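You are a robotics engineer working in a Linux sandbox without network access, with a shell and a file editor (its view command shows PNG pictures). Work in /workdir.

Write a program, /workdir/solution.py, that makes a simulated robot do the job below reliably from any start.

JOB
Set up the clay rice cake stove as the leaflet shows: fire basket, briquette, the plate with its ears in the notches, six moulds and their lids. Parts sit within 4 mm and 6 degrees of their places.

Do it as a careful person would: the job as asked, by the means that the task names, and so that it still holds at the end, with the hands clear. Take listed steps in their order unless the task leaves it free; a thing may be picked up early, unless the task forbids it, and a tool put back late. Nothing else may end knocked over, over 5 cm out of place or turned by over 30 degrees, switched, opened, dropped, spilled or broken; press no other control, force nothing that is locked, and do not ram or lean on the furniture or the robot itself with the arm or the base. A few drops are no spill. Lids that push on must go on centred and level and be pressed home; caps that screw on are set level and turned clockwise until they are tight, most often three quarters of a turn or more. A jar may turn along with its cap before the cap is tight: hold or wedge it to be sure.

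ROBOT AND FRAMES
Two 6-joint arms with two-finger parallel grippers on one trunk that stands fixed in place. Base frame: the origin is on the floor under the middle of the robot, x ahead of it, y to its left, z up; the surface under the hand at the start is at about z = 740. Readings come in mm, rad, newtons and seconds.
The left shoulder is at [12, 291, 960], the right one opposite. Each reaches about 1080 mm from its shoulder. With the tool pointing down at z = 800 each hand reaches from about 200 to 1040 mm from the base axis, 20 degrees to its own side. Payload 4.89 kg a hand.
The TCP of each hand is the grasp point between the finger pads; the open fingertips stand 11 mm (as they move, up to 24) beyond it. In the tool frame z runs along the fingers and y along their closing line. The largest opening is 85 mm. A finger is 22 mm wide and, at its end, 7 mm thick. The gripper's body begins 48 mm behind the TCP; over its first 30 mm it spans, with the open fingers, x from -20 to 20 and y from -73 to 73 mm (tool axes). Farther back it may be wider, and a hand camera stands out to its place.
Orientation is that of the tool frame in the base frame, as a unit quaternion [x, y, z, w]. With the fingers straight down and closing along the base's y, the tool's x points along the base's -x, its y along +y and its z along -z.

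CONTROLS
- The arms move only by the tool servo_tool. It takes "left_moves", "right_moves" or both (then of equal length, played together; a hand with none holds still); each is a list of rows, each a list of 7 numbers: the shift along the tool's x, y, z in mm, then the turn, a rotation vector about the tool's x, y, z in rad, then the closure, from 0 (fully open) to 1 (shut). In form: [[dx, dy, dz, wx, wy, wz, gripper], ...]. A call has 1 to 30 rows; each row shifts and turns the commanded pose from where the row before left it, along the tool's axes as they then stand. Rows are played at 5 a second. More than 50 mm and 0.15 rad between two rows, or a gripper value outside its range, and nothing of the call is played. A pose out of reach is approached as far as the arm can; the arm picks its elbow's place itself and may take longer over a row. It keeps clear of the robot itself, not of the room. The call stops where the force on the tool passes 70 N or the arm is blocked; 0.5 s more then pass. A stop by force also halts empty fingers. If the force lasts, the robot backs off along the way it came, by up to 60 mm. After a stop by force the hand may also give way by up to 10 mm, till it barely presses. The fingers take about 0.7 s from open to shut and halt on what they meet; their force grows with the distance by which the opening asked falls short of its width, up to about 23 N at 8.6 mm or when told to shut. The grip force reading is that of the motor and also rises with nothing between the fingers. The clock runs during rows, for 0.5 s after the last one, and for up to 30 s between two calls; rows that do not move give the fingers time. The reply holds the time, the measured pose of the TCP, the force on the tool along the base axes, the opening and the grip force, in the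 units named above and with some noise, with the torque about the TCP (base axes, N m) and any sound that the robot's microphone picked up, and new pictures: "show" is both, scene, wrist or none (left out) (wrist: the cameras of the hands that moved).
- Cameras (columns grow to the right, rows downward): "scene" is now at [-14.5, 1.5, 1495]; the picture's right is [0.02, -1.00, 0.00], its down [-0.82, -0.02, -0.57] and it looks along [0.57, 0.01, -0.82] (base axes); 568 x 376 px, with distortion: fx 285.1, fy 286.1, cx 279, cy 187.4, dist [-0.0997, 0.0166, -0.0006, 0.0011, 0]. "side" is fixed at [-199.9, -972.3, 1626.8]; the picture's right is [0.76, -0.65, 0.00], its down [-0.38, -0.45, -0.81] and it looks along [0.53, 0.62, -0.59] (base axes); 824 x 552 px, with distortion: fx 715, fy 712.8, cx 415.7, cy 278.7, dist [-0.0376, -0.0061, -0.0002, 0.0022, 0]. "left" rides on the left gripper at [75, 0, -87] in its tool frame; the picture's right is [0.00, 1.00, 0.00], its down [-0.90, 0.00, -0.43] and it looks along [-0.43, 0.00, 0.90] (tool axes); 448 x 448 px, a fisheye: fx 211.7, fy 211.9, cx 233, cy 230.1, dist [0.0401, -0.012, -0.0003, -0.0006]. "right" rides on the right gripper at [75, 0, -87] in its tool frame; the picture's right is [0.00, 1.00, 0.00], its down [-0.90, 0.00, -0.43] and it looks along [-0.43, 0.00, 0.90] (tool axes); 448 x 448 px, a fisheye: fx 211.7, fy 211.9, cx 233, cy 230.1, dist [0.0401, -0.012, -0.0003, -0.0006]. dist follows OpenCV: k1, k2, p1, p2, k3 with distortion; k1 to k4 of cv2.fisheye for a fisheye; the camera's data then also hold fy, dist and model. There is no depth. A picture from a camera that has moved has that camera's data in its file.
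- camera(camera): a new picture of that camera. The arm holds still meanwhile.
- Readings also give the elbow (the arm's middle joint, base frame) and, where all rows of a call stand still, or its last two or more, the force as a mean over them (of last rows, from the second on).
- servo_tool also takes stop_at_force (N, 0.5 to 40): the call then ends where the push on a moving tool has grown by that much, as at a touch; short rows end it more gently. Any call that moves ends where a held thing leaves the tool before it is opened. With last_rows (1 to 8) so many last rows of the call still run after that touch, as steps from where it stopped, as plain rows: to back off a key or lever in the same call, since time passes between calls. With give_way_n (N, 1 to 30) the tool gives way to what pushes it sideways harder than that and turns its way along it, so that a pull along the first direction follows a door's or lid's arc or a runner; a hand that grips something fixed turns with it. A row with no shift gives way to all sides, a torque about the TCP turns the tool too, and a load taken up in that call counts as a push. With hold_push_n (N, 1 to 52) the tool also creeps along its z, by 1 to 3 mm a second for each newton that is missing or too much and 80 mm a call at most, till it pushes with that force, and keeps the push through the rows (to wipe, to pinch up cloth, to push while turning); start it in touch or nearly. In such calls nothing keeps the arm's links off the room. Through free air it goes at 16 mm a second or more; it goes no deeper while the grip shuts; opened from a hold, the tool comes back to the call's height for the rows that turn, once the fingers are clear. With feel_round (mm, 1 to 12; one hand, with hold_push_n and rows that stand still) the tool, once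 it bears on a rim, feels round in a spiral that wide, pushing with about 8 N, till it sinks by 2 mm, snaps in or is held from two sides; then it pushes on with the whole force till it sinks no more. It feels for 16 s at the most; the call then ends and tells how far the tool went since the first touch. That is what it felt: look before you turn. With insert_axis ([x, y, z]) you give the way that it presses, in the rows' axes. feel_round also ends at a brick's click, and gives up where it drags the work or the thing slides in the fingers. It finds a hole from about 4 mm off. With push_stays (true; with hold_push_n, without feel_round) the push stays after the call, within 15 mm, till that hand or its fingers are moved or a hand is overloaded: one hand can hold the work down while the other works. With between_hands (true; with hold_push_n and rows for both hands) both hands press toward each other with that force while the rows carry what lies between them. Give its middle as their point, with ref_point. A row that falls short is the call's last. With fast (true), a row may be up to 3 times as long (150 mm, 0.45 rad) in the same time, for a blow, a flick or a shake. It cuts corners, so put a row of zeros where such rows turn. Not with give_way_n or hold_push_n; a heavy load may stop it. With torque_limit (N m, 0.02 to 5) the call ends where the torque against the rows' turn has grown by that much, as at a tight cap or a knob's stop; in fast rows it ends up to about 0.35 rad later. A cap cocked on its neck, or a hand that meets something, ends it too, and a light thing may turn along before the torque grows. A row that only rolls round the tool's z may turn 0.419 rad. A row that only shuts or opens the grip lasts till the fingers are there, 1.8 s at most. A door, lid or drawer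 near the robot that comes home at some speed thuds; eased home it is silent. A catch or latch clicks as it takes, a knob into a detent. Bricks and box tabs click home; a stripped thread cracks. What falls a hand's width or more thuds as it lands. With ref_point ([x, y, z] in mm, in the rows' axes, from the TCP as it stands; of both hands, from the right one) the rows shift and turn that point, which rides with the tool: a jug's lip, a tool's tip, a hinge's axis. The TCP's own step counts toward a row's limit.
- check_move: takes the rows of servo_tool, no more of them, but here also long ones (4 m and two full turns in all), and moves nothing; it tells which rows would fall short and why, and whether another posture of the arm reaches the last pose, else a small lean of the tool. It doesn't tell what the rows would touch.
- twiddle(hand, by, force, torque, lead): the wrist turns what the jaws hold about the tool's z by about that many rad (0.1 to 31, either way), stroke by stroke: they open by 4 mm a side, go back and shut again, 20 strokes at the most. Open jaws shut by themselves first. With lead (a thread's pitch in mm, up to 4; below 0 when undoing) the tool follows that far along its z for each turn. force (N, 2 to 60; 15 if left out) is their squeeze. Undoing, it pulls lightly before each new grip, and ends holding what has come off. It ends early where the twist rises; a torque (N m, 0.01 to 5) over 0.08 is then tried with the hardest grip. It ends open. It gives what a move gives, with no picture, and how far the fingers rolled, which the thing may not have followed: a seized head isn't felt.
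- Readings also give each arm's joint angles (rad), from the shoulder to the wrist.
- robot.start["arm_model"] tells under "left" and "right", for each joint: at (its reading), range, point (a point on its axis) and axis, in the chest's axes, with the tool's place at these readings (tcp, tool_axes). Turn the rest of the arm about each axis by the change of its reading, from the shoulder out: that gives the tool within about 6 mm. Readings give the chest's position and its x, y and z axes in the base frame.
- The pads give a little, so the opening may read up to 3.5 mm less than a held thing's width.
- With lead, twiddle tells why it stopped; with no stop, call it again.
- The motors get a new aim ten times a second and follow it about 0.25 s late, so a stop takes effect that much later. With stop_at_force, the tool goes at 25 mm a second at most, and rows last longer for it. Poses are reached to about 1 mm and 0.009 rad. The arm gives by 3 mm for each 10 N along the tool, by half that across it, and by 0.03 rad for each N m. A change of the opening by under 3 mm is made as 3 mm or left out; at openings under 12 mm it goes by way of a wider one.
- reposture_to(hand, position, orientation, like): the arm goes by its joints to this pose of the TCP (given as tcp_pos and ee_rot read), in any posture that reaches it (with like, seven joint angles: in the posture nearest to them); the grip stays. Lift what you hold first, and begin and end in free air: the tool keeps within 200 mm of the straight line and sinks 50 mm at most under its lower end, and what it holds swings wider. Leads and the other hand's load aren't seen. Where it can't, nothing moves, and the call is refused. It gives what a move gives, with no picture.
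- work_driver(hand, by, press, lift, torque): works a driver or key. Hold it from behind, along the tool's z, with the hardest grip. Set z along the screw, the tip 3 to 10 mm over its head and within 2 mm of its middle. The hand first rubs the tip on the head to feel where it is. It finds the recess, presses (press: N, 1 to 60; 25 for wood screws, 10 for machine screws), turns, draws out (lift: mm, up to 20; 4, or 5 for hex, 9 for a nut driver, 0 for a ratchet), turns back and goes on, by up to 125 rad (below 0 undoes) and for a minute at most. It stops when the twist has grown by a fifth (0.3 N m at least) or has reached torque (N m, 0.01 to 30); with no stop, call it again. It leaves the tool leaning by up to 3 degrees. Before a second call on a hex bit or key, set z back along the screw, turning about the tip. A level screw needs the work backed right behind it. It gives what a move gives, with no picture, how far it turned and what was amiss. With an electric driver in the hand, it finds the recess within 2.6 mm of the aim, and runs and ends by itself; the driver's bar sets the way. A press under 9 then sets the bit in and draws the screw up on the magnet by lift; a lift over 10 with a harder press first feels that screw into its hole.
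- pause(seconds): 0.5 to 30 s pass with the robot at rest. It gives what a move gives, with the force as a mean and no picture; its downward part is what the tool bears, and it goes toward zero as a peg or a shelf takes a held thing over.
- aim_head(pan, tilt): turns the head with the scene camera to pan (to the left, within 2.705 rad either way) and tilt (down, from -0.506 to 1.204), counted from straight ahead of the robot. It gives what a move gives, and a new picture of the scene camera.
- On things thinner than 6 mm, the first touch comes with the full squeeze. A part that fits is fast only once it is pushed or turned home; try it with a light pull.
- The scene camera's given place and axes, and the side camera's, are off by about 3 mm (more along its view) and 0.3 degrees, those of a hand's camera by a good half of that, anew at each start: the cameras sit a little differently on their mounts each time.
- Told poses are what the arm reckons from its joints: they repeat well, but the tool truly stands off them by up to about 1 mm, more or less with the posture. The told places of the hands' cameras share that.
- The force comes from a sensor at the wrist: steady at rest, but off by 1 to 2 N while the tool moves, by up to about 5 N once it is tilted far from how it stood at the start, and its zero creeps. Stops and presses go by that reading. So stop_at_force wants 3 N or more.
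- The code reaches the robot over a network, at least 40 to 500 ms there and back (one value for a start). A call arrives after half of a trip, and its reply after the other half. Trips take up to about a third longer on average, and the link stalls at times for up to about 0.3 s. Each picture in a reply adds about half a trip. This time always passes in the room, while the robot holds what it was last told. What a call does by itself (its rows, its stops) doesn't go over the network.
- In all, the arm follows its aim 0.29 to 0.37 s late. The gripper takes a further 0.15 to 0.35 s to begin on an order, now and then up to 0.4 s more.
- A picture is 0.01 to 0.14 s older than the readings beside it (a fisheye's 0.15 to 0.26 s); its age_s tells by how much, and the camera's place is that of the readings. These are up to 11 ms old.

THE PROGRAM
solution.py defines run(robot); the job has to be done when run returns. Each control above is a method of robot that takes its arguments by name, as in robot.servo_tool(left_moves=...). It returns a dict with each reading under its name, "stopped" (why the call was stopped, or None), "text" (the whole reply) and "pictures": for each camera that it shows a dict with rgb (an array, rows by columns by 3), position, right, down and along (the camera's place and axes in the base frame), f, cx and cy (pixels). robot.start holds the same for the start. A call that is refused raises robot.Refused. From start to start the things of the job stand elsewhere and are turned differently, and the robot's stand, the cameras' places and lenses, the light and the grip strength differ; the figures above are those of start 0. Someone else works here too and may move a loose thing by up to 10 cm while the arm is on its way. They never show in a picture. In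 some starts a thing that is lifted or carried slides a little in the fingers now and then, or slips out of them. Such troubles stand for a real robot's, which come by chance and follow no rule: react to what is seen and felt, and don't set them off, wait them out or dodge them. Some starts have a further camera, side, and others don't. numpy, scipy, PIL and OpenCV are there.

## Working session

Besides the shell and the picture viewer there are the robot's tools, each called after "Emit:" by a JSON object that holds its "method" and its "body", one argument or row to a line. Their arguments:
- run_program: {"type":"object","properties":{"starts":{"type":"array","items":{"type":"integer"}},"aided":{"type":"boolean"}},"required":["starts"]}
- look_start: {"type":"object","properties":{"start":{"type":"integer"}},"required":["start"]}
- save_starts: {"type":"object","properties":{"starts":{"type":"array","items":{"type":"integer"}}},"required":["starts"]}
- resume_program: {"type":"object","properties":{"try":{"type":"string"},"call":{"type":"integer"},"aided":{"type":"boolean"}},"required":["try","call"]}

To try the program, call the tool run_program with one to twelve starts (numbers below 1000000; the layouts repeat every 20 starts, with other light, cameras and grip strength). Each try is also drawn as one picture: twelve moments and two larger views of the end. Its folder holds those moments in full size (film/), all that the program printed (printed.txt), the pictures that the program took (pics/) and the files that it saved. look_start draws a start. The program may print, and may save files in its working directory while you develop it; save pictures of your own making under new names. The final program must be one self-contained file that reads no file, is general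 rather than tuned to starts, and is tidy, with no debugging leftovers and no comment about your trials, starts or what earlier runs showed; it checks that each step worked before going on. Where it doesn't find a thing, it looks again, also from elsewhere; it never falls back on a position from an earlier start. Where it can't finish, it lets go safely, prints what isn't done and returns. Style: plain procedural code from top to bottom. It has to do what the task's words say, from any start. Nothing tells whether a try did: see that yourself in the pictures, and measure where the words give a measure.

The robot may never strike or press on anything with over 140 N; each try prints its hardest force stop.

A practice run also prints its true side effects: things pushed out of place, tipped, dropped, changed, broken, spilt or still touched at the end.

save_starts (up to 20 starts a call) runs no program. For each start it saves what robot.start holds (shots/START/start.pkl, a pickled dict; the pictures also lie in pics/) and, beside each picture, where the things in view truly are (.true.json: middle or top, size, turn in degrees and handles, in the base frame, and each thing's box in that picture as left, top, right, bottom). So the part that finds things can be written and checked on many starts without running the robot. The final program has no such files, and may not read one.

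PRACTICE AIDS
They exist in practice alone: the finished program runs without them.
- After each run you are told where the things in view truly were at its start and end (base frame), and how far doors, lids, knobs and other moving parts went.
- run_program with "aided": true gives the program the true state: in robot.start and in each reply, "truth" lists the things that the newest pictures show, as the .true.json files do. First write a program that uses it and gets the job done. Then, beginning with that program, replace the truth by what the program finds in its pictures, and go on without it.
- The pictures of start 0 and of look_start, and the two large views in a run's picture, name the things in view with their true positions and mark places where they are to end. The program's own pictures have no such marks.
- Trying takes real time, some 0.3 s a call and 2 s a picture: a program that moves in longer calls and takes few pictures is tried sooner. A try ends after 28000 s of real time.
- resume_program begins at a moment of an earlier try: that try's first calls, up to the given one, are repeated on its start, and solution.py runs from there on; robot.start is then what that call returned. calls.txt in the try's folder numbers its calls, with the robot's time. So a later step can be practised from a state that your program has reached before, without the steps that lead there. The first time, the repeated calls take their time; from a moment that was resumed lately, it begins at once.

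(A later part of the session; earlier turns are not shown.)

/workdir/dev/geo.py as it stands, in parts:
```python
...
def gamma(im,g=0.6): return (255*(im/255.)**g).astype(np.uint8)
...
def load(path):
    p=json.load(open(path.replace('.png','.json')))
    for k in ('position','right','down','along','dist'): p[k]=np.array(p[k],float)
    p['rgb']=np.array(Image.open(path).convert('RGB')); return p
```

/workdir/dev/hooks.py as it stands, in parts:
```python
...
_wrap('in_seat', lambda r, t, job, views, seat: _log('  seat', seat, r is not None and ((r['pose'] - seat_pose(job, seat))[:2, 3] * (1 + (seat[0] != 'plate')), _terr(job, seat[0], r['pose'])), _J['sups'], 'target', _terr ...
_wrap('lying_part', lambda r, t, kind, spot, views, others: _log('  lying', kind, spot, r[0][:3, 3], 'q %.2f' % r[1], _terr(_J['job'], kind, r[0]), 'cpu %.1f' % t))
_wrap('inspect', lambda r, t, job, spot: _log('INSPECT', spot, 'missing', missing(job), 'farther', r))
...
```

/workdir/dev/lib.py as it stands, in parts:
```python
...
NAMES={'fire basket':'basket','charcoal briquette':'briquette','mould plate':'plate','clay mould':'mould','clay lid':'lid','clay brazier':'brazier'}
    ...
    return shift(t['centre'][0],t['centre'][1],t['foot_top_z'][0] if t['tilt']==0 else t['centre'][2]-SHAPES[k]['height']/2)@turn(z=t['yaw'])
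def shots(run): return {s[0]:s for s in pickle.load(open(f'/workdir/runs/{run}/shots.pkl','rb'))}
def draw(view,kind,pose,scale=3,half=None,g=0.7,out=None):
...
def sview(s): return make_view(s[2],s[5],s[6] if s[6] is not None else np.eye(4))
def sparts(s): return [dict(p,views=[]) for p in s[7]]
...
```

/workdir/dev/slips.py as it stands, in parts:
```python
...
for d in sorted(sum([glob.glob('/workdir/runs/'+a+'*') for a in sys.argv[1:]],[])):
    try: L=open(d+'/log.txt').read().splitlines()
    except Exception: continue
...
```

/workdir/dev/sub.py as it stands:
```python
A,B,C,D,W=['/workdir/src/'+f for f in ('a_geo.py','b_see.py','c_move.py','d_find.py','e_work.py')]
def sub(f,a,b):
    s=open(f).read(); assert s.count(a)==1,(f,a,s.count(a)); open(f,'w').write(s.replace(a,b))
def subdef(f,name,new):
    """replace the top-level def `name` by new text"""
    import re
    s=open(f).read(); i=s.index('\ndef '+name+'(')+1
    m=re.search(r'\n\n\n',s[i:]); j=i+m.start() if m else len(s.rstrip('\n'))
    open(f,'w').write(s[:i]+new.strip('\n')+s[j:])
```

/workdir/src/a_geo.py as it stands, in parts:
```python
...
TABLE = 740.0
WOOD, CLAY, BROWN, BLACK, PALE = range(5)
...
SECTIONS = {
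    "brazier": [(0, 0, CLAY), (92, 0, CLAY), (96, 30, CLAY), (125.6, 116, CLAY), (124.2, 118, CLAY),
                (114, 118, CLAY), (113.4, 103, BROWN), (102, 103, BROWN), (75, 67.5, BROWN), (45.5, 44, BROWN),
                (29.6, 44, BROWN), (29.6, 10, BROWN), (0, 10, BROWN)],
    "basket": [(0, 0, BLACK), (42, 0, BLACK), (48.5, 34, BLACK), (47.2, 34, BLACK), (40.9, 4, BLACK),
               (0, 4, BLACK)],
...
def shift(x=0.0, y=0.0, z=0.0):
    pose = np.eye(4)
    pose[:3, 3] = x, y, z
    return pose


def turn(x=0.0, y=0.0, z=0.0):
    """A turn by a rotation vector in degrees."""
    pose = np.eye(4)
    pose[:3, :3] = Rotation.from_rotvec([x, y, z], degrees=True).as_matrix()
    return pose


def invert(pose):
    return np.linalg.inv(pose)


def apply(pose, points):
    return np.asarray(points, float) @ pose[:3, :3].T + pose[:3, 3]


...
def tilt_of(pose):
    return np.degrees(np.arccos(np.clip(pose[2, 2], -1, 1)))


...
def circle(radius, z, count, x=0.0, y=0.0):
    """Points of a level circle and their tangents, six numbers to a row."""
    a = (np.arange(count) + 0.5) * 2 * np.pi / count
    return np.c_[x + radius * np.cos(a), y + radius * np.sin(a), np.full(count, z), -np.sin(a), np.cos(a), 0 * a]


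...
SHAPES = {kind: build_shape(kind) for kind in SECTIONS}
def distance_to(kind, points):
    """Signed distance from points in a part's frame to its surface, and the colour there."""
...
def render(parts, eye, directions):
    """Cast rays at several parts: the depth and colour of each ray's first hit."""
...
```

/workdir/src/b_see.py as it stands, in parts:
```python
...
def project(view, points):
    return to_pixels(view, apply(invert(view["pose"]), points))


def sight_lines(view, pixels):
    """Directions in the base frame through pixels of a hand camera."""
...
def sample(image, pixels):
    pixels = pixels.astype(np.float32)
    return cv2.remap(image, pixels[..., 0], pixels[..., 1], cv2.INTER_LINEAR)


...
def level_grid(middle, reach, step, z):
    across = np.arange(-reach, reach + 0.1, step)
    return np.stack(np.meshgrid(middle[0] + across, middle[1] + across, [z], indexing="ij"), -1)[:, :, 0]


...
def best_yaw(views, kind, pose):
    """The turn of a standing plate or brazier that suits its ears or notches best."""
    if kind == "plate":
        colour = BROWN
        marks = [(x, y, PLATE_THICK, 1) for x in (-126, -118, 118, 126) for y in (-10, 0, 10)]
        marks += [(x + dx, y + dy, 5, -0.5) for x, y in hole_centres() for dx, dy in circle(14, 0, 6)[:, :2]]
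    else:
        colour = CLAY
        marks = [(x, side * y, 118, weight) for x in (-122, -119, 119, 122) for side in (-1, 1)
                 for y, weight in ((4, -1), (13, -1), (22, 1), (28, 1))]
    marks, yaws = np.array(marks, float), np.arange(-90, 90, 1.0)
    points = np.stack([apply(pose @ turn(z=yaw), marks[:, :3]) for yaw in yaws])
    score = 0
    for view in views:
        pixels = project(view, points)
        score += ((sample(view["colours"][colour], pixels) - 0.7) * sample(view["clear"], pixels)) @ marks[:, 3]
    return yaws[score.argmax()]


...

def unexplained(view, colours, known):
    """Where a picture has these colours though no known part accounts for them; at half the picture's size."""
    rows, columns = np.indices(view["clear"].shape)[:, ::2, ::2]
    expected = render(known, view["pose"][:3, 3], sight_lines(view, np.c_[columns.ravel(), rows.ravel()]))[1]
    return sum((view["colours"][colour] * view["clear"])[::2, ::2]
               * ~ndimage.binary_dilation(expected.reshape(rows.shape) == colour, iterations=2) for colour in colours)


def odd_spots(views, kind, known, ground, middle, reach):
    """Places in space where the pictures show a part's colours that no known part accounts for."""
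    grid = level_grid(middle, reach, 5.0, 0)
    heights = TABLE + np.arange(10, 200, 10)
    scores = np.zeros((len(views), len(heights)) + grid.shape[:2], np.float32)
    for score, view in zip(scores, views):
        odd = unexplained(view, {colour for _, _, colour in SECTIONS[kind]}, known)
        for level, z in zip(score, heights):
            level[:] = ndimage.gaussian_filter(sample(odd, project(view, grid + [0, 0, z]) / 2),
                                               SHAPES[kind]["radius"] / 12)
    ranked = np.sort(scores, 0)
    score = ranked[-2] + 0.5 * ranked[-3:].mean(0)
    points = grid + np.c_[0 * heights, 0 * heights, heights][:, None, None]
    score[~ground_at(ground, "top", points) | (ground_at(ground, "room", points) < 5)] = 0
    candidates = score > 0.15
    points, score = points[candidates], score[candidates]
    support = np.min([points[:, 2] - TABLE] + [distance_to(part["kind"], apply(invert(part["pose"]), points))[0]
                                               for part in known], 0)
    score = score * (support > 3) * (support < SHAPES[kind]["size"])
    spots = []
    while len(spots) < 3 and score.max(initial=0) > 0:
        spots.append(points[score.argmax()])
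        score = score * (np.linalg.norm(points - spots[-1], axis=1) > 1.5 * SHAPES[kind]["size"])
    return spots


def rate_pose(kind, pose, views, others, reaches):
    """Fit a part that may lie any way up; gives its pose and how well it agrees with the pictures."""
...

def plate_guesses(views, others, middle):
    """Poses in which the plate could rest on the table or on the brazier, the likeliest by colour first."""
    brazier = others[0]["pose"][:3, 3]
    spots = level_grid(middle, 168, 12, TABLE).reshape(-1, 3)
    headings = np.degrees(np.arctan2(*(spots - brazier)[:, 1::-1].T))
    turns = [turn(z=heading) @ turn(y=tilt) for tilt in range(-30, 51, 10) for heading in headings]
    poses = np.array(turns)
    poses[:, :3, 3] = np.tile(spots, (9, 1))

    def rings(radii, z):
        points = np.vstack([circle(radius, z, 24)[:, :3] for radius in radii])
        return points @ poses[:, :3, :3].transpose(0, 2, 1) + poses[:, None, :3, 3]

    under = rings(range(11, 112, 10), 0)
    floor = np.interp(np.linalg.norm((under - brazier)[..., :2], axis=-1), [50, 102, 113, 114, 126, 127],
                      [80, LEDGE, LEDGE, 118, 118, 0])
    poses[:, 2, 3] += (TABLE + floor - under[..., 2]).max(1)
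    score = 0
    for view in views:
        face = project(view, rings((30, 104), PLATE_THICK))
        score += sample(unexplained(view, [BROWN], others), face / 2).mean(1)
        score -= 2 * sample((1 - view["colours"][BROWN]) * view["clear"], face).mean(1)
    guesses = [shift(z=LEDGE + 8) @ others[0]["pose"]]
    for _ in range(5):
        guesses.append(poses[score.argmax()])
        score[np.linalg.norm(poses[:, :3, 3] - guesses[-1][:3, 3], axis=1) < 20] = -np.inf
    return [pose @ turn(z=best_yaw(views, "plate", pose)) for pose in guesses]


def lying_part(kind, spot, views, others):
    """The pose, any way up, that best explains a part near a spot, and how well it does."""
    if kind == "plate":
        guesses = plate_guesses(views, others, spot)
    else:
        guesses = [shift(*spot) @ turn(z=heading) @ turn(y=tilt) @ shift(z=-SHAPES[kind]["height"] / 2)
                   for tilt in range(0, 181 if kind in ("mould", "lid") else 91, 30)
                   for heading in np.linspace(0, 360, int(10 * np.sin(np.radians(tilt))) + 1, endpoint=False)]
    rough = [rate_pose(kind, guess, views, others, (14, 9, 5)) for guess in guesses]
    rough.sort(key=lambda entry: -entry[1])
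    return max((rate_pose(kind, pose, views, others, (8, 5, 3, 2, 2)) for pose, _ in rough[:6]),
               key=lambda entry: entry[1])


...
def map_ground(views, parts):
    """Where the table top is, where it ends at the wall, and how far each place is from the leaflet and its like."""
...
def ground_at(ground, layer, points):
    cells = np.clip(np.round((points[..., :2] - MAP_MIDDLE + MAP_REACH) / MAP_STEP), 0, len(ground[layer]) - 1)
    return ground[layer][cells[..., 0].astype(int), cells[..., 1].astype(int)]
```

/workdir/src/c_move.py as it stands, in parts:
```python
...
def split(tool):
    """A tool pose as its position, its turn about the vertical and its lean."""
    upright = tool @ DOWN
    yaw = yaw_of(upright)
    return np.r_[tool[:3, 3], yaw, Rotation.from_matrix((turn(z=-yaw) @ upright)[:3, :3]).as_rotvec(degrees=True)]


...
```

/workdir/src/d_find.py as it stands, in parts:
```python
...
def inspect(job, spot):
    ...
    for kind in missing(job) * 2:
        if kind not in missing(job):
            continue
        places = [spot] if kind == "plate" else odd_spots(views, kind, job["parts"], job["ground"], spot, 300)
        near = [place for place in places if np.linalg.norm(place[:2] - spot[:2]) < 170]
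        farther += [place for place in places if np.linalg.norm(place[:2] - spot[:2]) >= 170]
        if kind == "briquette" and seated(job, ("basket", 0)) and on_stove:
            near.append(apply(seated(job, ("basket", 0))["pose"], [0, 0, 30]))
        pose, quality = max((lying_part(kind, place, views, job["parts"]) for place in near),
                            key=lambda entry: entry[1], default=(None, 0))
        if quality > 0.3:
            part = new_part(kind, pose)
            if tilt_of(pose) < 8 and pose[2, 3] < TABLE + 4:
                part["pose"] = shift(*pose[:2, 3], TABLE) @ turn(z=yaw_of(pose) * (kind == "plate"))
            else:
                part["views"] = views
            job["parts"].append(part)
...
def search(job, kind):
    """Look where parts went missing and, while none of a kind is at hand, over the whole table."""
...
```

```bash
cd /workdir/dev && cat > mkinsp.py <<'EOF'
from lib import *
import re
E=[]
for d in sorted(glob.glob('../runs/01[2-9]_*')+glob.glob('../runs/02*')):
    try: L=open(d+'/log.txt').read().splitlines(); S=pickle.load(open(d+'/shots.pkl','rb'))
    except Exception: continue
    g=None; seen=[]
    for i,l in enumerate(L):
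        m=re.search(r'INSPECT \[(.*?)\]',l)
        if not m: continue
        t=float(l[:7]); spot=np.array(m.group(1).split(),float); k=max(j for j,s in enumerate(S) if s[0]<=t+0.06)
        n=int(re.search(r'views (\d+)',l).group(1)) if 'views' in l else 3
        ss=S[k-n+1:k+1]; P=sparts(ss[-1]); T={}
        for s in ss:
            for x in s[3] or []:
                if x['name'] in NAMES: T[tuple(x['centre'])]=x
        cen=lambda p: apply(p['pose'],[0,0,SHAPES[p['kind']]['height']/2])
        P=[p for p in P if p['seat'] or np.linalg.norm(cen(p)[:2]-spot[:2])>160 or any(NAMES[x['name']]==p['kind'] and np.linalg.norm(cen(p)-x['centre'])<8 for x in T.values())]
        miss=[x for x in T.values() if np.linalg.norm(np.array(x['centre'][:2])-spot[:2])<170 and not any(NAMES[x['name']]==p['kind'] and np.linalg.norm(cen(p)-x['centre'])<8 for p in P) and NAMES[x['name']] not in('plate','brazier')]
        for x in miss:
            if any(np.linalg.norm(np.subtract(x['centre'],c))<6 and np.linalg.norm(spot-sp)<20 for c,sp in seen): continue
            seen.append((x['centre'],spot))
            if g is None: g=map_ground([sview(s) for s in S[:10]],sparts(S[10]))
            E.append(dict(tag=d[-11:]+' %.0f'%t,spot=spot,shots=[(s[0],s[1],s[2],None,s[4],s[5],s[6]) for s in ss],parts=P,truth=x,ground=g))
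pickle.dump(E,open('insp.pkl','wb')); print(len(E))
EOF
python3 mkinsp.py; cat > t33.py <<'EOF'
from lib import *
np.set_printoptions(precision=0,suppress=True,linewidth=200)
E=pickle.load(open('insp.pkl','rb')); D=[]
for e in E:
    V=[sview(s) for s in e['shots']]; k=NAMES[e['truth']['name']]; c=np.array(e['truth']['centre'])
    sp=odd_spots(V,k,e['parts'],e['ground'],e['spot'],300)
    d=[np.linalg.norm(p-c) for p in sp]; i=int(np.argmin(d)) if d else -1; D.append(min(d,default=999))
    if D[-1]>14 or i>0: print(e['tag'],k,c,e['truth']['tilt'],'r %.0f'%np.linalg.norm(c[:2]-e['parts'][0]['pose'][:2,3]),'rank',i,'off',sp[i]-c if d else None,len(sp))
print(np.percentile(D,[25,50,75,90]),(np.array(D)>14).sum(),len(D))
EOF
python3 t33.py
```

```text
90
012_start23 128 briquette [452.  23. 762.] 180 r 157 rank 0 off [ -0.   8. -12.] 3
012_start24 71 basket [405. 164. 757.] 0 r 201 rank 0 off [17. -9. -7.] 3
013_start30 76 basket [437. -65. 807.] 15 r 20 rank 1 off [-8.  4. 23.] 3
013_start31 80 basket [442.  43. 806.] 11 r 14 rank 1 off [-11.   2.  24.] 3
013_start34 115 basket [319. 168. 757.] 0 r 227 rank 0 off [ 11. -15.  -7.] 3
013_start34 257 mould [573.  37. 859.] 47 r 65 rank 1 off [-12.  -7.  -9.] 3
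013_start35 113 briquette [396.  18. 841.] 50 r 66 rank 0 off [-12.   5. -21.] 3
013_start35 143 briquette [396.  18. 841.] 50 r 66 rank 0 off [-10.   4. -11.] 3
013_start36 79 basket [381. 280. 757.] 0 r 271 rank 0 off [11.  7. -7.] 3
014_start37 85 basket [342. 217. 757.] 180 r 279 rank 0 off [ 8. 10. -7.] 2
014_start38 160 briquette [615. 144. 810.] 0 r 9 rank 2 off [108.  75.  90.] 3
014_start38 325 mould [618. 182. 869.] 0 r 45 rank 2 off [  6.   2. -69.] 3
014_start38 349 mould [618. 182. 869.] 0 r 45 rank 0 off [331. 257. -99.] 3
014_start38 1594 mould [644. 204. 851.] 0 r 73 rank 2 off [  11.   38. -101.] 3
014_start38 1868 mould [624.  45. 869.] 0 r 96 rank 2 off [   8.   -1. -119.] 3
014_start39 108 briquette [466.  91. 810.] 180 r 9 rank 1 off [151.  46.  30.] 2
014_start39 239 mould [492.  26. 851.] 0 r 73 rank 0 off [123.   3.   9.] 3
014_start39 474 lid [497. 146. 881.] 17 r 69 rank 1 off [ 6. -0. 19.] 3
014_start39 544 lid [353.  51. 876.] 3 r 111 rank 0 off [ 15.  -1. -16.] 3
014_start39 648 lid [524.  48. 883.] 0 r 79 rank 1 off [ 4. -3.  7.] 3
014_start40 448 mould [448.   2. 763.] 47 r 116 rank 1 off [ -9.  -8. -13.] 3
014_start40 774 lid [614. 112. 880.] 13 r 71 rank 1 off [-6. -2. 20.] 3
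014_start40 961 lid [656.  47. 877.] 0 r 75 rank 1 off [-7.  5.  3.] 3
014_start40 1062 lid [621. -59. 757.] 127 r 115 rank 1 off [122.  82. 113.] 2
014_start40 1160 lid [621. -59. 757.] 127 r 115 rank 0 off [126.  73. 103.] 1
014_start40 1178 lid [621. -59. 757.] 127 r 115 rank 0 off [-34. 143.  73.] 1
014_start40 1204 lid [621. -59. 757.] 127 r 115 rank 2 off [-64. 103.  23.] 3
014_start42 92 basket [596.  -2. 805.] 9 r 14 rank 0 off [ 12.  -2. -35.] 3
014_start42 175 basket [596.  -2. 805.] 9 r 14 rank 1 off [ 1. 21. 25.] 3
014_start42 261 briquette [606. -14. 817.] 90 r 3 rank 0 off [158.  53.  33.] 3
014_start42 306 briquette [605.  -4. 817.] 90 r 7 rank 2 off [152. -11.  53.] 3
014_start42 336 briquette [604.  -5. 817.] 90 r 7 rank 0 off [167.  39.  23.] 3
014_start42 364 briquette [604.  -1. 817.] 90 r 11 rank 0 off [166.  32.  23.] 3
014_start42 391 briquette [610.   3. 817.] 90 r 14 rank 0 off [166.  32.  33.] 3
014_start43 390 mould [ 862. -163.  762.] 56 r 296 rank 0 off [  8.   0. -12.] 3
[  6.   8.  21. 161.] 33 90
```

```bash
cd /workdir/dev && cat > p5.py <<'EOF'
from sub import *
subdef(B,'unexplained','''def unexplained(view, colours, known):
    """Where a picture has these colours though no known part accounts for them, and how far one sees there.

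    Both come at half the picture's size.
    """
    rows, columns = np.indices(view["clear"].shape)[:, ::2, ::2]
    rays = sight_lines(view, np.c_[columns.ravel(), rows.ravel()])
    depth, expected = (layer.reshape(rows.shape) for layer in render(known, view["pose"][:3, 3], rays))
    odd = sum(view["colours"][colour][::2, ::2] * ~ndimage.binary_dilation(expected == colour, iterations=2)
              for colour in colours)
    pale = ndimage.binary_closing(view["colours"][PALE][::2, ::2] > 0.5, iterations=6) & (expected < 0)
    return odd * view["clear"][::2, ::2] * ~pale, np.minimum(depth, 1e4).astype(np.float32)''')
subdef(B,'odd_spots','''def odd_spots(views, kind, known, ground, middle, reach):
    """Places in space where the pictures show a part's colours that no known part accounts for."""
    shape = SHAPES[kind]
    points = np.array([level_grid(middle, reach, 5.0, TABLE + z) for z in range(15, 190, 8)])
    disc = np.linalg.norm(level_grid((0, 0), 55, 5.0, 0), axis=-1) < shape["radius"] + 3
    scores = np.zeros((len(views),) + points.shape[:3], np.float32)
    for score, view in zip(scores, views):
        odd, depth = unexplained(view, {colour for _, _, colour in SECTIONS[kind]}, known)
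        for level, grid in zip(score, points):
            pixels = project(view, grid) / 2
            in_sight = sample(depth, pixels) > np.linalg.norm(grid - view["pose"][:3, 3], axis=-1) - 10
            level[:] = cv2.filter2D(sample(odd, pixels) * in_sight, -1, disc / disc.sum())
    ranked = np.sort(scores, 0)
    score = ranked[-2] + 0.5 * ranked[-3:].mean(0)
    candidates = (score > 0.12) & ground_at(ground, "top", points) & (ground_at(ground, "room", points) > 5)
    points, score = points[candidates], score[candidates]
    support = np.min([points[:, 2] - TABLE] + [distance_to(part["kind"], apply(invert(part["pose"]), points))[0]
                                               for part in known], 0)
    score = score * (support > 6) * (support < min(shape["radius"], 30) + 3)
    spots = []
    while len(spots) < 4 and score.max(initial=0) > 0:
        spots.append(points[score.argmax()])
        score = score * (np.linalg.norm(points - spots[-1], axis=1) > 1.2 * shape["size"])
    return spots''')
sub(B,'score += sample(unexplained(view, [BROWN], others), face / 2).mean(1)','score += sample(unexplained(view, [BROWN], others)[0], face / 2).mean(1)')
EOF
python3 p5.py; time python3 t33.py
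```

```text
013_start30 76 basket [437. -65. 807.] 15 r 20 rank 0 off [  7.  -6. -12.] 4
013_start34 257 mould [573.  37. 859.] 47 r 65 rank 0 off [  3.  -2. -16.] 4
014_start38 160 briquette [615. 144. 810.] 0 r 9 rank -1 off None 0
014_start38 325 mould [618. 182. 869.] 0 r 45 rank 3 off [ 1. -3. 14.] 4
014_start38 349 mould [618. 182. 869.] 0 r 45 rank 3 off [ 1. -3. -2.] 4
014_start38 1594 mould [644. 204. 851.] 0 r 73 rank 1 off [ 1. -2.  8.] 4
014_start38 1868 mould [624.  45. 869.] 0 r 96 rank 2 off [ 3. -1. 14.] 4
014_start39 108 briquette [466.  91. 810.] 180 r 9 rank 0 off [-269.   12.  -55.] 1
014_start39 239 mould [492.  26. 851.] 0 r 73 rank 1 off [-2. -2. 16.] 4
014_start39 474 lid [497. 146. 881.] 17 r 69 rank 1 off [ -9. -10.  18.] 4
014_start39 648 lid [524.  48. 883.] 0 r 79 rank 0 off [ -2.   2. -16.] 4
014_start40 448 mould [448.   2. 763.] 47 r 116 rank 1 off [-4. -3. -8.] 4
014_start40 774 lid [614. 112. 880.] 13 r 71 rank 0 off [ -6.   3. -21.] 4
014_start40 961 lid [656.  47. 877.] 0 r 75 rank 1 off [ -7. -10.  14.] 4
014_start40 1062 lid [621. -59. 757.] 127 r 115 rank 0 off [302. 292.  14.] 1
014_start40 1160 lid [621. -59. 757.] 127 r 115 rank -1 off None 0
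014_start40 1178 lid [621. -59. 757.] 127 r 115 rank -1 off None 0
014_start40 1204 lid [621. -59. 757.] 127 r 115 rank 0 off [-20.  98. 134.] 2
014_start42 175 basket [596.  -2. 805.] 9 r 14 rank 0 off [  6.  -4. -18.] 4
014_start42 261 briquette [606. -14. 817.] 90 r 3 rank -1 off None 0
014_start42 306 briquette [605.  -4. 817.] 90 r 7 rank -1 off None 0
014_start42 336 briquette [604.  -5. 817.] 90 r 7 rank -1 off None 0
014_start42 364 briquette [604.  -1. 817.] 90 r 11 rank -1 off None 0
014_start42 391 briquette [610.   3. 817.] 90 r 14 rank -1 off None 0
[  2.   5.  12. 289.] 21 90
real	0m35.910s
user	0m35.125s
sys	0m0.980s
```

```bash
cd /workdir/dev && cat > t34.py <<'EOF'
from lib import *
np.set_printoptions(precision=0,suppress=True,linewidth=200)
E=pickle.load(open('insp.pkl','rb')); rows=[]
for tag in sys.argv[1:]:
    e=[e for e in E if e['tag']==tag][0]
    V=[sview(s) for s in e['shots']]; k=NAMES[e['truth']['name']]; c=np.array(e['truth']['centre'])
    sp=odd_spots(V,k,e['parts'],e['ground'],e['spot'],300); print(tag,c,sp)
    ims=[]
    for v in V[:3]:
        odd=unexplained(v,{c for _,_,c in SECTIONS[k]},e['parts'])[0]
        im=gamma(v['rgb'],0.7).copy(); o=cv2.resize(odd,(448,448))>0.5; im[o]=im[o]*0.5+np.array([0,0,127])
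        for i,p in enumerate(sp): cv2.putText(im,str(i),tuple(project(v,p).astype(int)),0,0.5,(0,255,0),1)
        ims.append(im)
    rows.append(np.hstack(ims))
Image.fromarray(np.vstack(rows)).save('o.png')
EOF
python3 t34.py "014_start38 325" "014_start38 1868" "014_start40 1160"
```

```text
014_start38 325 [618. 182. 869.] [array([769., 144., 859.]), array([759.,  74., 859.]), array([744., 104., 883.]), array([619., 179., 883.])]
014_start38 1868 [624.  45. 869.] [array([772., 119., 859.]), array([762.,  79., 859.]), array([627.,  44., 883.]), array([737., 104., 891.])]
014_start40 1160 [621. -59. 757.] []
```

View /workdir/dev/o.png

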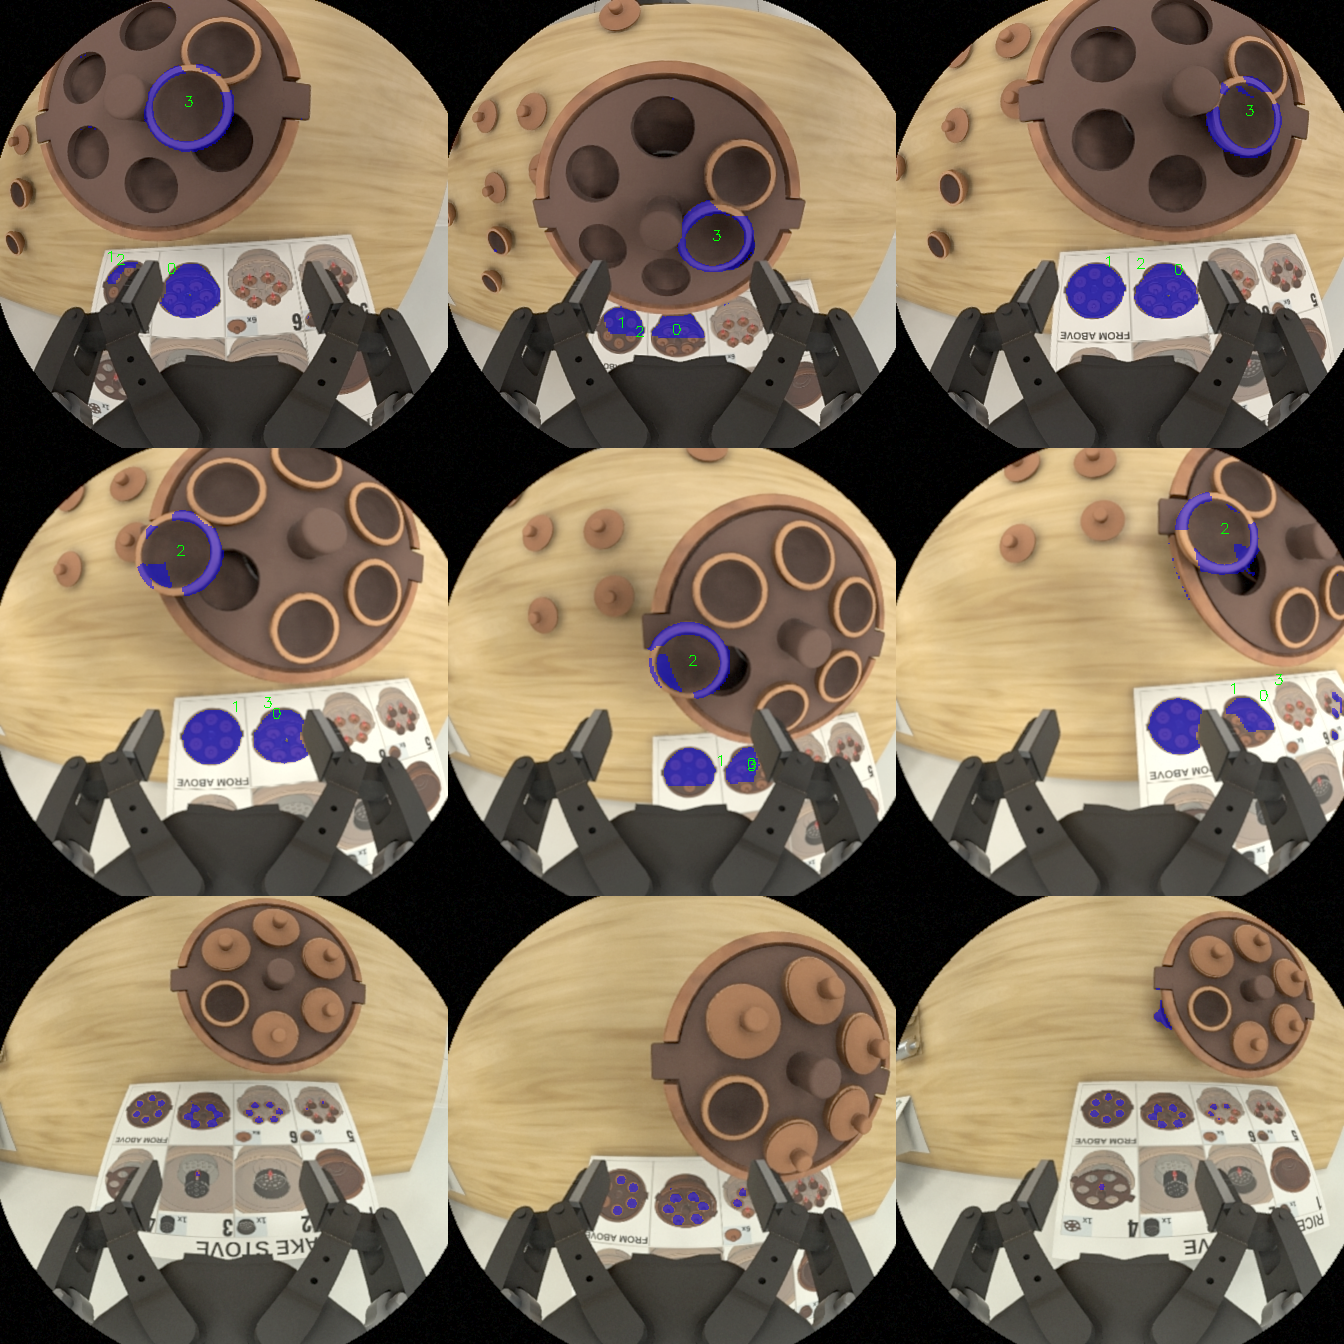

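```bash
cd /workdir/dev && cat > p6.py <<'EOF'
from sub import *
subdef(B,'unexplained','''def unexplained(view, colours, known, ground):
    """Where a picture has these colours though neither a known part nor the leaflet accounts for them.

    Gives that and the depth of the known parts, both at half the picture's size.
    """
    eye = view["pose"][:3, 3]
    rows, columns = np.indices(view["clear"].shape)[:, ::2, ::2]
    rays = sight_lines(view, np.c_[columns.ravel(), rows.ravel()])
    depth, expected = (layer.reshape(rows.shape) for layer in render(known, eye, rays))
    ends = (eye + rays * (eye[2] - TABLE) / np.maximum(-rays[:, 2:], 0.01)).reshape(*rows.shape, 3)
    open_ground = (ground_at(ground, "room", ends) > 0) & (ends[..., 0] < ground["back"] - 25)
    odd = sum(view["colours"][colour][::2, ::2] * ~ndimage.binary_dilation(expected == colour, iterations=2)
              for colour in colours)
    return odd * view["clear"][::2, ::2] * (open_ground | (expected >= 0)), np.minimum(depth, 1e4).astype(np.float32)''')
sub(B,'in SECTIONS[kind]}, known)','in SECTIONS[kind]}, known, ground)')
sub(B,'unexplained(view, [BROWN], others)[0]','unexplained(view, [BROWN], others, ground)[0]')
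sub(B,'def plate_guesses(views, others, middle):','def plate_guesses(views, others, ground, middle):')
sub(B,'''    if kind == "plate":
        guesses = plate_guesses(views, others, spot)
''','''    if kind == "plate":
        guesses = plate_guesses(views, others, ground, spot)
''')
sub(B,'def lying_part(kind, spot, views, others):','def lying_part(kind, spot, views, others, ground):')
sub(D,'lying_part(kind, place, views, job["parts"])','lying_part(kind, place, views, job["parts"], job["ground"])')
EOF
python3 p6.py; sed -i 's/lambda r, t, kind, spot, views, others: _log/lambda r, t, kind, spot, views, others, ground: _log/' hooks.py; python3 t33.py
cat > t35.py <<'EOF'
from lib import *
np.set_printoptions(precision=0,suppress=True,linewidth=200)
E=pickle.load(open('insp.pkl','rb')); n=0
for e in E[int(sys.argv[1])::2]:
    V=[sview(s) for s in e['shots']]; k=NAMES[e['truth']['name']]; c=np.array(e['truth']['centre'])
    sp=[p for p in odd_spots(V,k,e['parts'],e['ground'],e['spot'],300) if np.linalg.norm(p[:2]-e['spot'][:2])<170]
    b=[p for p in e['parts'] if p['seat']==('basket',0)]
    if k=='briquette' and b: sp.append(apply(b[0]['pose'],[0,0,30]))
    R=sorted([lying_part(k,p,V,e['parts'],e['ground']) for p in sp],key=lambda r:-r[1])
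    cen=lambda P: apply(P,[0,0,SHAPES[k]['height']/2])
    wrong=[round(q,2) for P,q in R if np.linalg.norm(cen(P)-c)>5]
    if not R: print(e['tag'],k,'none'); continue
    P,q=R[0]; dt=abs(tilt_of(P)-e['truth']['tilt']); dt=min(dt,abs(180-tilt_of(P)-e['truth']['tilt'])) if k=='briquette' else dt
    bad=np.linalg.norm(cen(P)-c)>4 or dt>8
    if bad or q<0.55 or max(wrong,default=0)>0.25: print('BAD' if bad else '   ',e['tag'],k,c,'tilt',e['truth']['tilt'],round(tilt_of(P)),'err',cen(P)-c,'q %.2f'%q,'wrong',wrong,flush=True)
EOF
(python3 t35.py 0 > /tmp/a0.txt 2>&1 &); timeout 500 python3 t35.py 1 > /tmp/a1.txt 2>&1; sleep 15; cat /tmp/a0.txt /tmp/a1.txt | sort -k1.5
```

```text
013_start30 76 basket [437. -65. 807.] 15 r 20 rank 0 off [  7.  -6. -12.] 4
013_start34 257 mould [573.  37. 859.] 47 r 65 rank 0 off [  3.  -2. -16.] 4
014_start38 160 briquette [615. 144. 810.] 0 r 9 rank -1 off None 0
014_start38 325 mould [618. 182. 869.] 0 r 45 rank 0 off [ 1. -3. 14.] 4
014_start38 349 mould [618. 182. 869.] 0 r 45 rank 3 off [ 1. -3. -2.] 4
014_start38 1594 mould [644. 204. 851.] 0 r 73 rank 1 off [ 1. -2.  8.] 4
014_start38 1868 mould [624.  45. 869.] 0 r 96 rank 0 off [ 3. -1. 14.] 4
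014_start39 108 briquette [466.  91. 810.] 180 r 9 rank 0 off [-269.   12.  -55.] 1
014_start39 239 mould [492.  26. 851.] 0 r 73 rank 0 off [-2. -2. 16.] 4
014_start39 474 lid [497. 146. 881.] 17 r 69 rank 1 off [ -9. -10.  18.] 4
014_start39 648 lid [524.  48. 883.] 0 r 79 rank 0 off [ -2.   2. -16.] 4
014_start40 448 mould [448.   2. 763.] 47 r 116 rank 1 off [-4. -3. -8.] 4
014_start40 774 lid [614. 112. 880.] 13 r 71 rank 0 off [ -6.   3. -21.] 4
014_start40 961 lid [656.  47. 877.] 0 r 75 rank 1 off [ -7. -10.  14.] 4
014_start40 1062 lid [621. -59. 757.] 127 r 115 rank 0 off [302. 287.  14.] 1
014_start40 1160 lid [621. -59. 757.] 127 r 115 rank -1 off None 0
014_start40 1178 lid [621. -59. 757.] 127 r 115 rank -1 off None 0
014_start40 1204 lid [621. -59. 757.] 127 r 115 rank 0 off [-20.  98. 134.] 1
014_start42 175 basket [596.  -2. 805.] 9 r 14 rank 0 off [  6.  -4. -18.] 4
014_start42 261 briquette [606. -14. 817.] 90 r 3 rank -1 off None 0
014_start42 306 briquette [605.  -4. 817.] 90 r 7 rank -1 off None 0
014_start42 336 briquette [604.  -5. 817.] 90 r 7 rank -1 off None 0
014_start42 364 briquette [604.  -1. 817.] 90 r 11 rank -1 off None 0
014_start42 391 briquette [610.   3. 817.] 90 r 14 rank -1 off None 0
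[  2.   5.  12. 289.] 21 90
    012_start23 101 briquette [ 402. -101.  762.] tilt 0 1 err [-2. -2. -0.] q 0.86 wrong [np.float64(0.7), np.float64(0.01), np.float64(0.0), np.float64(0.0)]
    012_start23 128 briquette [452.  23. 762.] tilt 180 2 err [-2. -1. -1.] q 0.79 wrong [np.float64(0.6), np.float64(0.17), np.float64(0.04), np.float64(0.02)]
    012_start23 148 briquette [452.  23. 762.] tilt 180 0 err [-2. -1. -0.] q 0.86 wrong [np.float64(0.61), np.float64(0.08), np.float64(0.06), np.float64(0.01)]
BAD 013_start31 142 briquette [190.  74. 768.] tilt 111 103 err [245. -42.  67.] q 0.66 wrong [np.float64(0.66), np.float64(0.02), np.float64(0.02), np.float64(0.0)]
    013_start34 486 mould [ 616. -258.  755.] tilt 0 0 err [-0. -1. -1.] q 0.76 wrong [np.float64(0.45), np.float64(0.01), np.float64(0.01)]
    013_start35 113 briquette [396.  18. 841.] tilt 50 129 err [-0.  1.  0.] q 0.78 wrong [np.float64(0.51), np.float64(0.09), np.float64(0.09), np.float64(0.09)]
    013_start35 143 briquette [396.  18. 841.] tilt 50 129 err [0. 1. 1.] q 0.75 wrong [np.float64(0.45), np.float64(0.07), np.float64(0.06), np.float64(0.02)]
BAD 014_start37 154 basket [342. 217. 757.] tilt 180 13 err [-34.  47.   4.] q 0.00 wrong [np.float64(0.0), np.float64(0.0), np.float64(0.0)]
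BAD 014_start37 85 basket [342. 217. 757.] tilt 180 36 err [-9. -1. 20.] q 0.22 wrong [np.float64(0.22), np.float64(0.0), np.float64(0.0)]
BAD 014_start38 160 briquette [615. 144. 810.] tilt 0 28 err [-6.  4. 13.] q 0.56 wrong [np.float64(0.56)]
    014_start38 1631 mould [ 737. -130.  755.] tilt 0 2 err [ 0. -0.  0.] q 0.55 wrong [np.float64(0.0), np.float64(0.0), np.float64(0.0)]
    014_start38 200 briquette [408. 376. 762.] tilt 0 1 err [ 0. -1. -1.] q 0.84 wrong [np.float64(0.36), np.float64(0.02), np.float64(0.01), np.float64(0.0)]
    014_start39 474 lid [497. 146. 881.] tilt 17 16 err [-0. -0.  0.] q 0.95 wrong [np.float64(0.26), np.float64(0.26)]
    014_start39 544 lid [353.  51. 876.] tilt 3 3 err [ 0. -0.  1.] q 0.94 wrong [np.float64(0.51), np.float64(0.17), np.float64(0.14)]
    014_start39 648 lid [524.  48. 883.] tilt 0 1 err [-0. -1.  1.] q 0.97 wrong [np.float64(0.34), np.float64(0.33), np.float64(0.27)]
BAD 014_start40 1204 lid [621. -59. 757.] tilt 127 78 err [-27.  88. 133.] q 0.03 wrong [np.float64(0.03)]
BAD 014_start40 774 lid [614. 112. 880.] tilt 13 4 err [-1. -1.  2.] q 0.88 wrong [np.float64(0.48), np.float64(0.14)]
    014_start40 961 lid [656.  47. 877.] tilt 0 7 err [1. 0. 3.] q 0.93 wrong [np.float64(0.81), np.float64(0.57), np.float64(0.12)]
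BAD 014_start42 261 briquette [606. -14. 817.] tilt 90 87 err [-7.  3.  8.] q 0.42 wrong [np.float64(0.42)]
BAD 014_start42 306 briquette [605.  -4. 817.] tilt 90 90 err [6. 2. 7.] q 0.49 wrong [np.float64(0.49)]
BAD 014_start42 336 briquette [604.  -5. 817.] tilt 90 31 err [2. 3. 5.] q 0.52 wrong [np.float64(0.52)]
BAD 014_start42 364 briquette [604.  -1. 817.] tilt 90 47 err [1. 3. 4.] q 0.48 wrong [np.float64(0.48)]
BAD 014_start42 391 briquette [610.   3. 817.] tilt 90 59 err [  2. -23.  -9.] q 0.49 wrong [np.float64(0.49)]
    014_start43 115 briquette [454. -75. 762.] tilt 0 0 err [ 1.  1. -1.] q 0.87 wrong [np.float64(0.51), np.float64(0.07), np.float64(0.04), np.float64(0.02)]
    014_start43 494 lid [ 529. -271.  757.] tilt 127 130 err [ 1. -0.  1.] q 0.94 wrong [np.float64(0.84), np.float64(0.04), np.float64(0.03)]
014_start40 1062 lid none
014_start40 1160 lid none
014_start40 1178 lid none
```

```bash
cd /workdir/dev && cat > t36.py <<'EOF'
from lib import *
E=pickle.load(open('insp.pkl','rb')); rows=[]
for tag in ["014_start42 261","014_start42 364","014_start38 160","012_start23 128"]:
    e=[e for e in E if e['tag']==tag][0]
    V=[sview(s) for s in e['shots']]; b=[p for p in e['parts'] if p['kind']=='basket'][0]
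    ims=[]
    for v in V[:3]:
        c=project(v,apply(b['pose'],[0,0,25])); s=2.6; M=np.array([[-s,0,150+s*c[0]],[0,-s,150+s*c[1]]])
        ims.append(cv2.warpAffine(gamma(v['rgb'],0.55),M,(300,300),flags=cv2.INTER_CUBIC))
    rows.append(np.hstack(ims))
Image.fromarray(np.vstack(rows)).save('o.png')
EOF
python3 t36.py
```

```text
(no output)
```

View /workdir/dev/o.png

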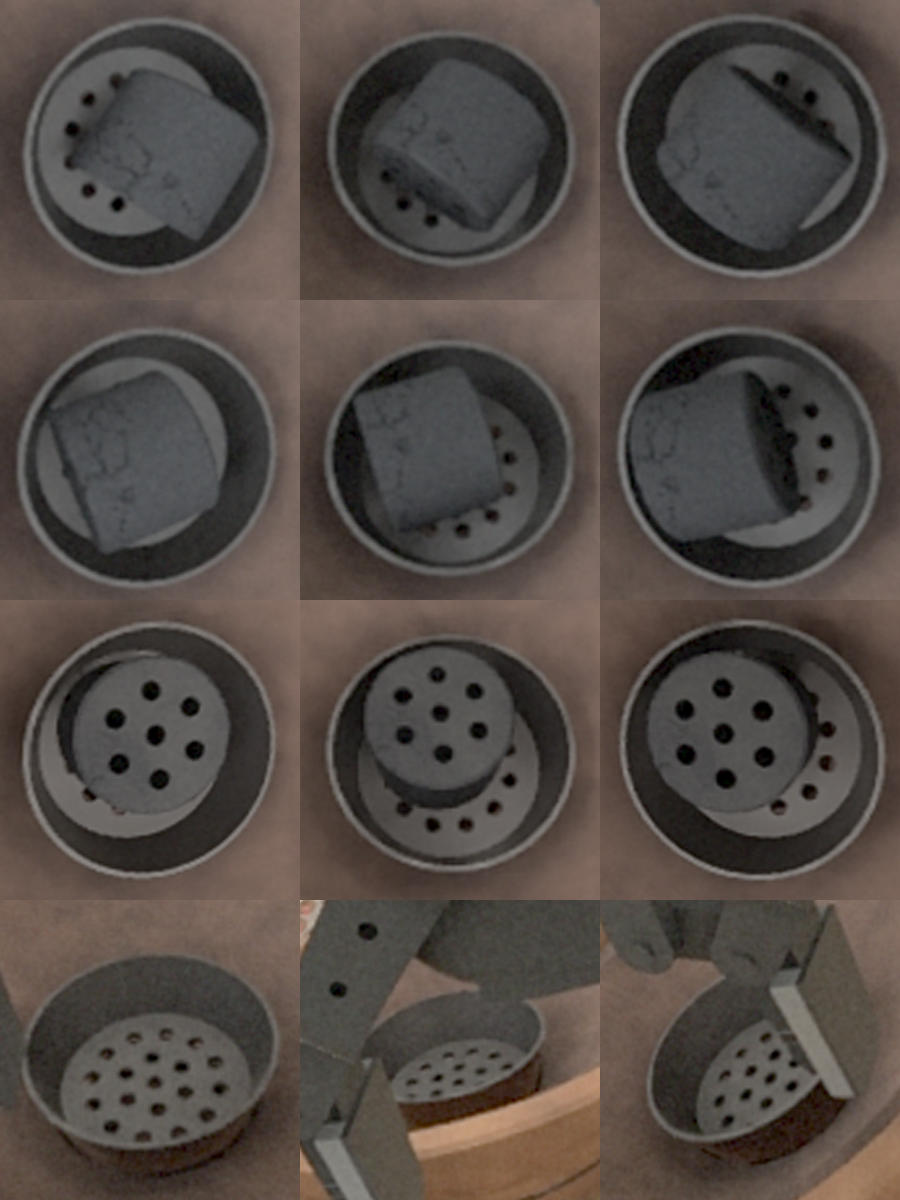

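```bash
cd /workdir/dev && cat > p7.py <<'EOF'
from sub import *
subdef(B,'lying_part','''def tumbled_guesses(kind, spot):
    """Poses of a small part about a spot, every way up."""
    return [shift(*spot) @ turn(z=heading) @ turn(y=tilt) @ shift(z=-SHAPES[kind]["height"] / 2)
            for tilt in range(0, 91 if kind == "briquette" else 181, 30)
            for heading in np.linspace(0, 360, int(10 * np.sin(np.radians(tilt))) + 1, endpoint=False)]


def basket_guesses(basket):
    """Poses in which the briquette could stand or lie in the basket."""
    lies = [shift(z=4)] + [shift(z=32.4) @ turn(z=heading) @ turn(y=90) @ shift(z=-22) for heading in range(0, 180, 20)]
    return [basket @ shift(*place) @ lie for place in [(0, 0, 0), *circle(9, 0, 6)[:, :3]] for lie in lies]


def best_guess(kind, guesses, views, others, reach):
    """The pose that explains the pictures best when these guesses are refined, and how well it does."""
    rough = [rate_pose(kind, guess, views, others, (reach, 0.65 * reach, 0.4 * reach)) for guess in guesses]
    rough.sort(key=lambda entry: -entry[1])
    return max((rate_pose(kind, pose, views, others, (0.55 * reach, 0.35 * reach, 2, 2)) for pose, _ in rough[:6]),
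               key=lambda entry: entry[1])''')
EOF
python3 p7.py; cat > t37.py <<'EOF'
from lib import *
np.set_printoptions(precision=0,suppress=True,linewidth=200)
E=pickle.load(open('insp.pkl','rb'))
for e in E:
    k=NAMES[e['truth']['name']]; b=[p for p in e['parts'] if p['seat']==('basket',0)]
    if k!='briquette' or not b or np.linalg.norm(e['spot'][:2]-b[0]['pose'][:2,3])>130: continue
    V=[sview(s) for s in e['shots']]; c=np.array(e['truth']['centre'])
    t=time.process_time(); P,q=best_guess(k,basket_guesses(b[0]['pose']),V,e['parts'],float(sys.argv[1]))
    print(e['tag'],'r %.0f'%np.linalg.norm(c[:2]-b[0]['pose'][:2,3]),e['truth']['tilt'],round(tilt_of(P)),apply(P,[0,0,22])-c,'q %.2f'%q,'cpu %.1f'%(time.process_time()-t))
EOF
(python3 t37.py 4 > /tmp/a0.txt 2>&1 &); python3 t37.py 6 > /tmp/a1.txt 2>&1; sleep 5; cat /tmp/a0.txt; echo; cat /tmp/a1.txt
```

```text
013_start35 113 r 65 50 2 [ 54. -34. -29.] q 0.44 cpu 5.9
013_start35 143 r 65 50 93 [ 64. -15. -20.] q 0.46 cpu 5.9
014_start38 160 r 10 0 1 [-0. -0. -1.] q 0.83 cpu 5.9
014_start39 108 r 9 180 2 [-0. -0. -1.] q 0.84 cpu 6.0
014_start42 261 r 3 90 90 [-1. -1. -2.] q 0.80 cpu 5.9
014_start42 306 r 8 90 90 [-0. -0. -2.] q 0.81 cpu 5.7
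014_start42 336 r 7 90 91 [ 0. -0. -2.] q 0.79 cpu 5.9
014_start42 364 r 11 90 90 [ 0. -0. -1.] q 0.79 cpu 6.1
014_start42 391 r 15 90 94 [ -1. -20.   1.] q 0.53 cpu 6.3

013_start35 113 r 65 50 83 [ 53. -36. -27.] q 0.48 cpu 6.0
013_start35 143 r 65 50 93 [ 64. -15. -20.] q 0.46 cpu 5.9
014_start38 160 r 10 0 1 [-0. -0. -1.] q 0.85 cpu 5.9
014_start39 108 r 9 180 2 [-0. -0. -1.] q 0.85 cpu 5.9
014_start42 261 r 3 90 89 [-0. -1. -2.] q 0.81 cpu 5.9
014_start42 306 r 8 90 89 [-0.  0. -1.] q 0.80 cpu 5.9
014_start42 336 r 7 90 91 [-0. -0. -2.] q 0.78 cpu 5.9
014_start42 364 r 11 90 89 [0. 0. 0.] q 0.79 cpu 6.1
014_start42 391 r 15 90 94 [ 1. -3.  1.] q 0.59 cpu 6.2
```

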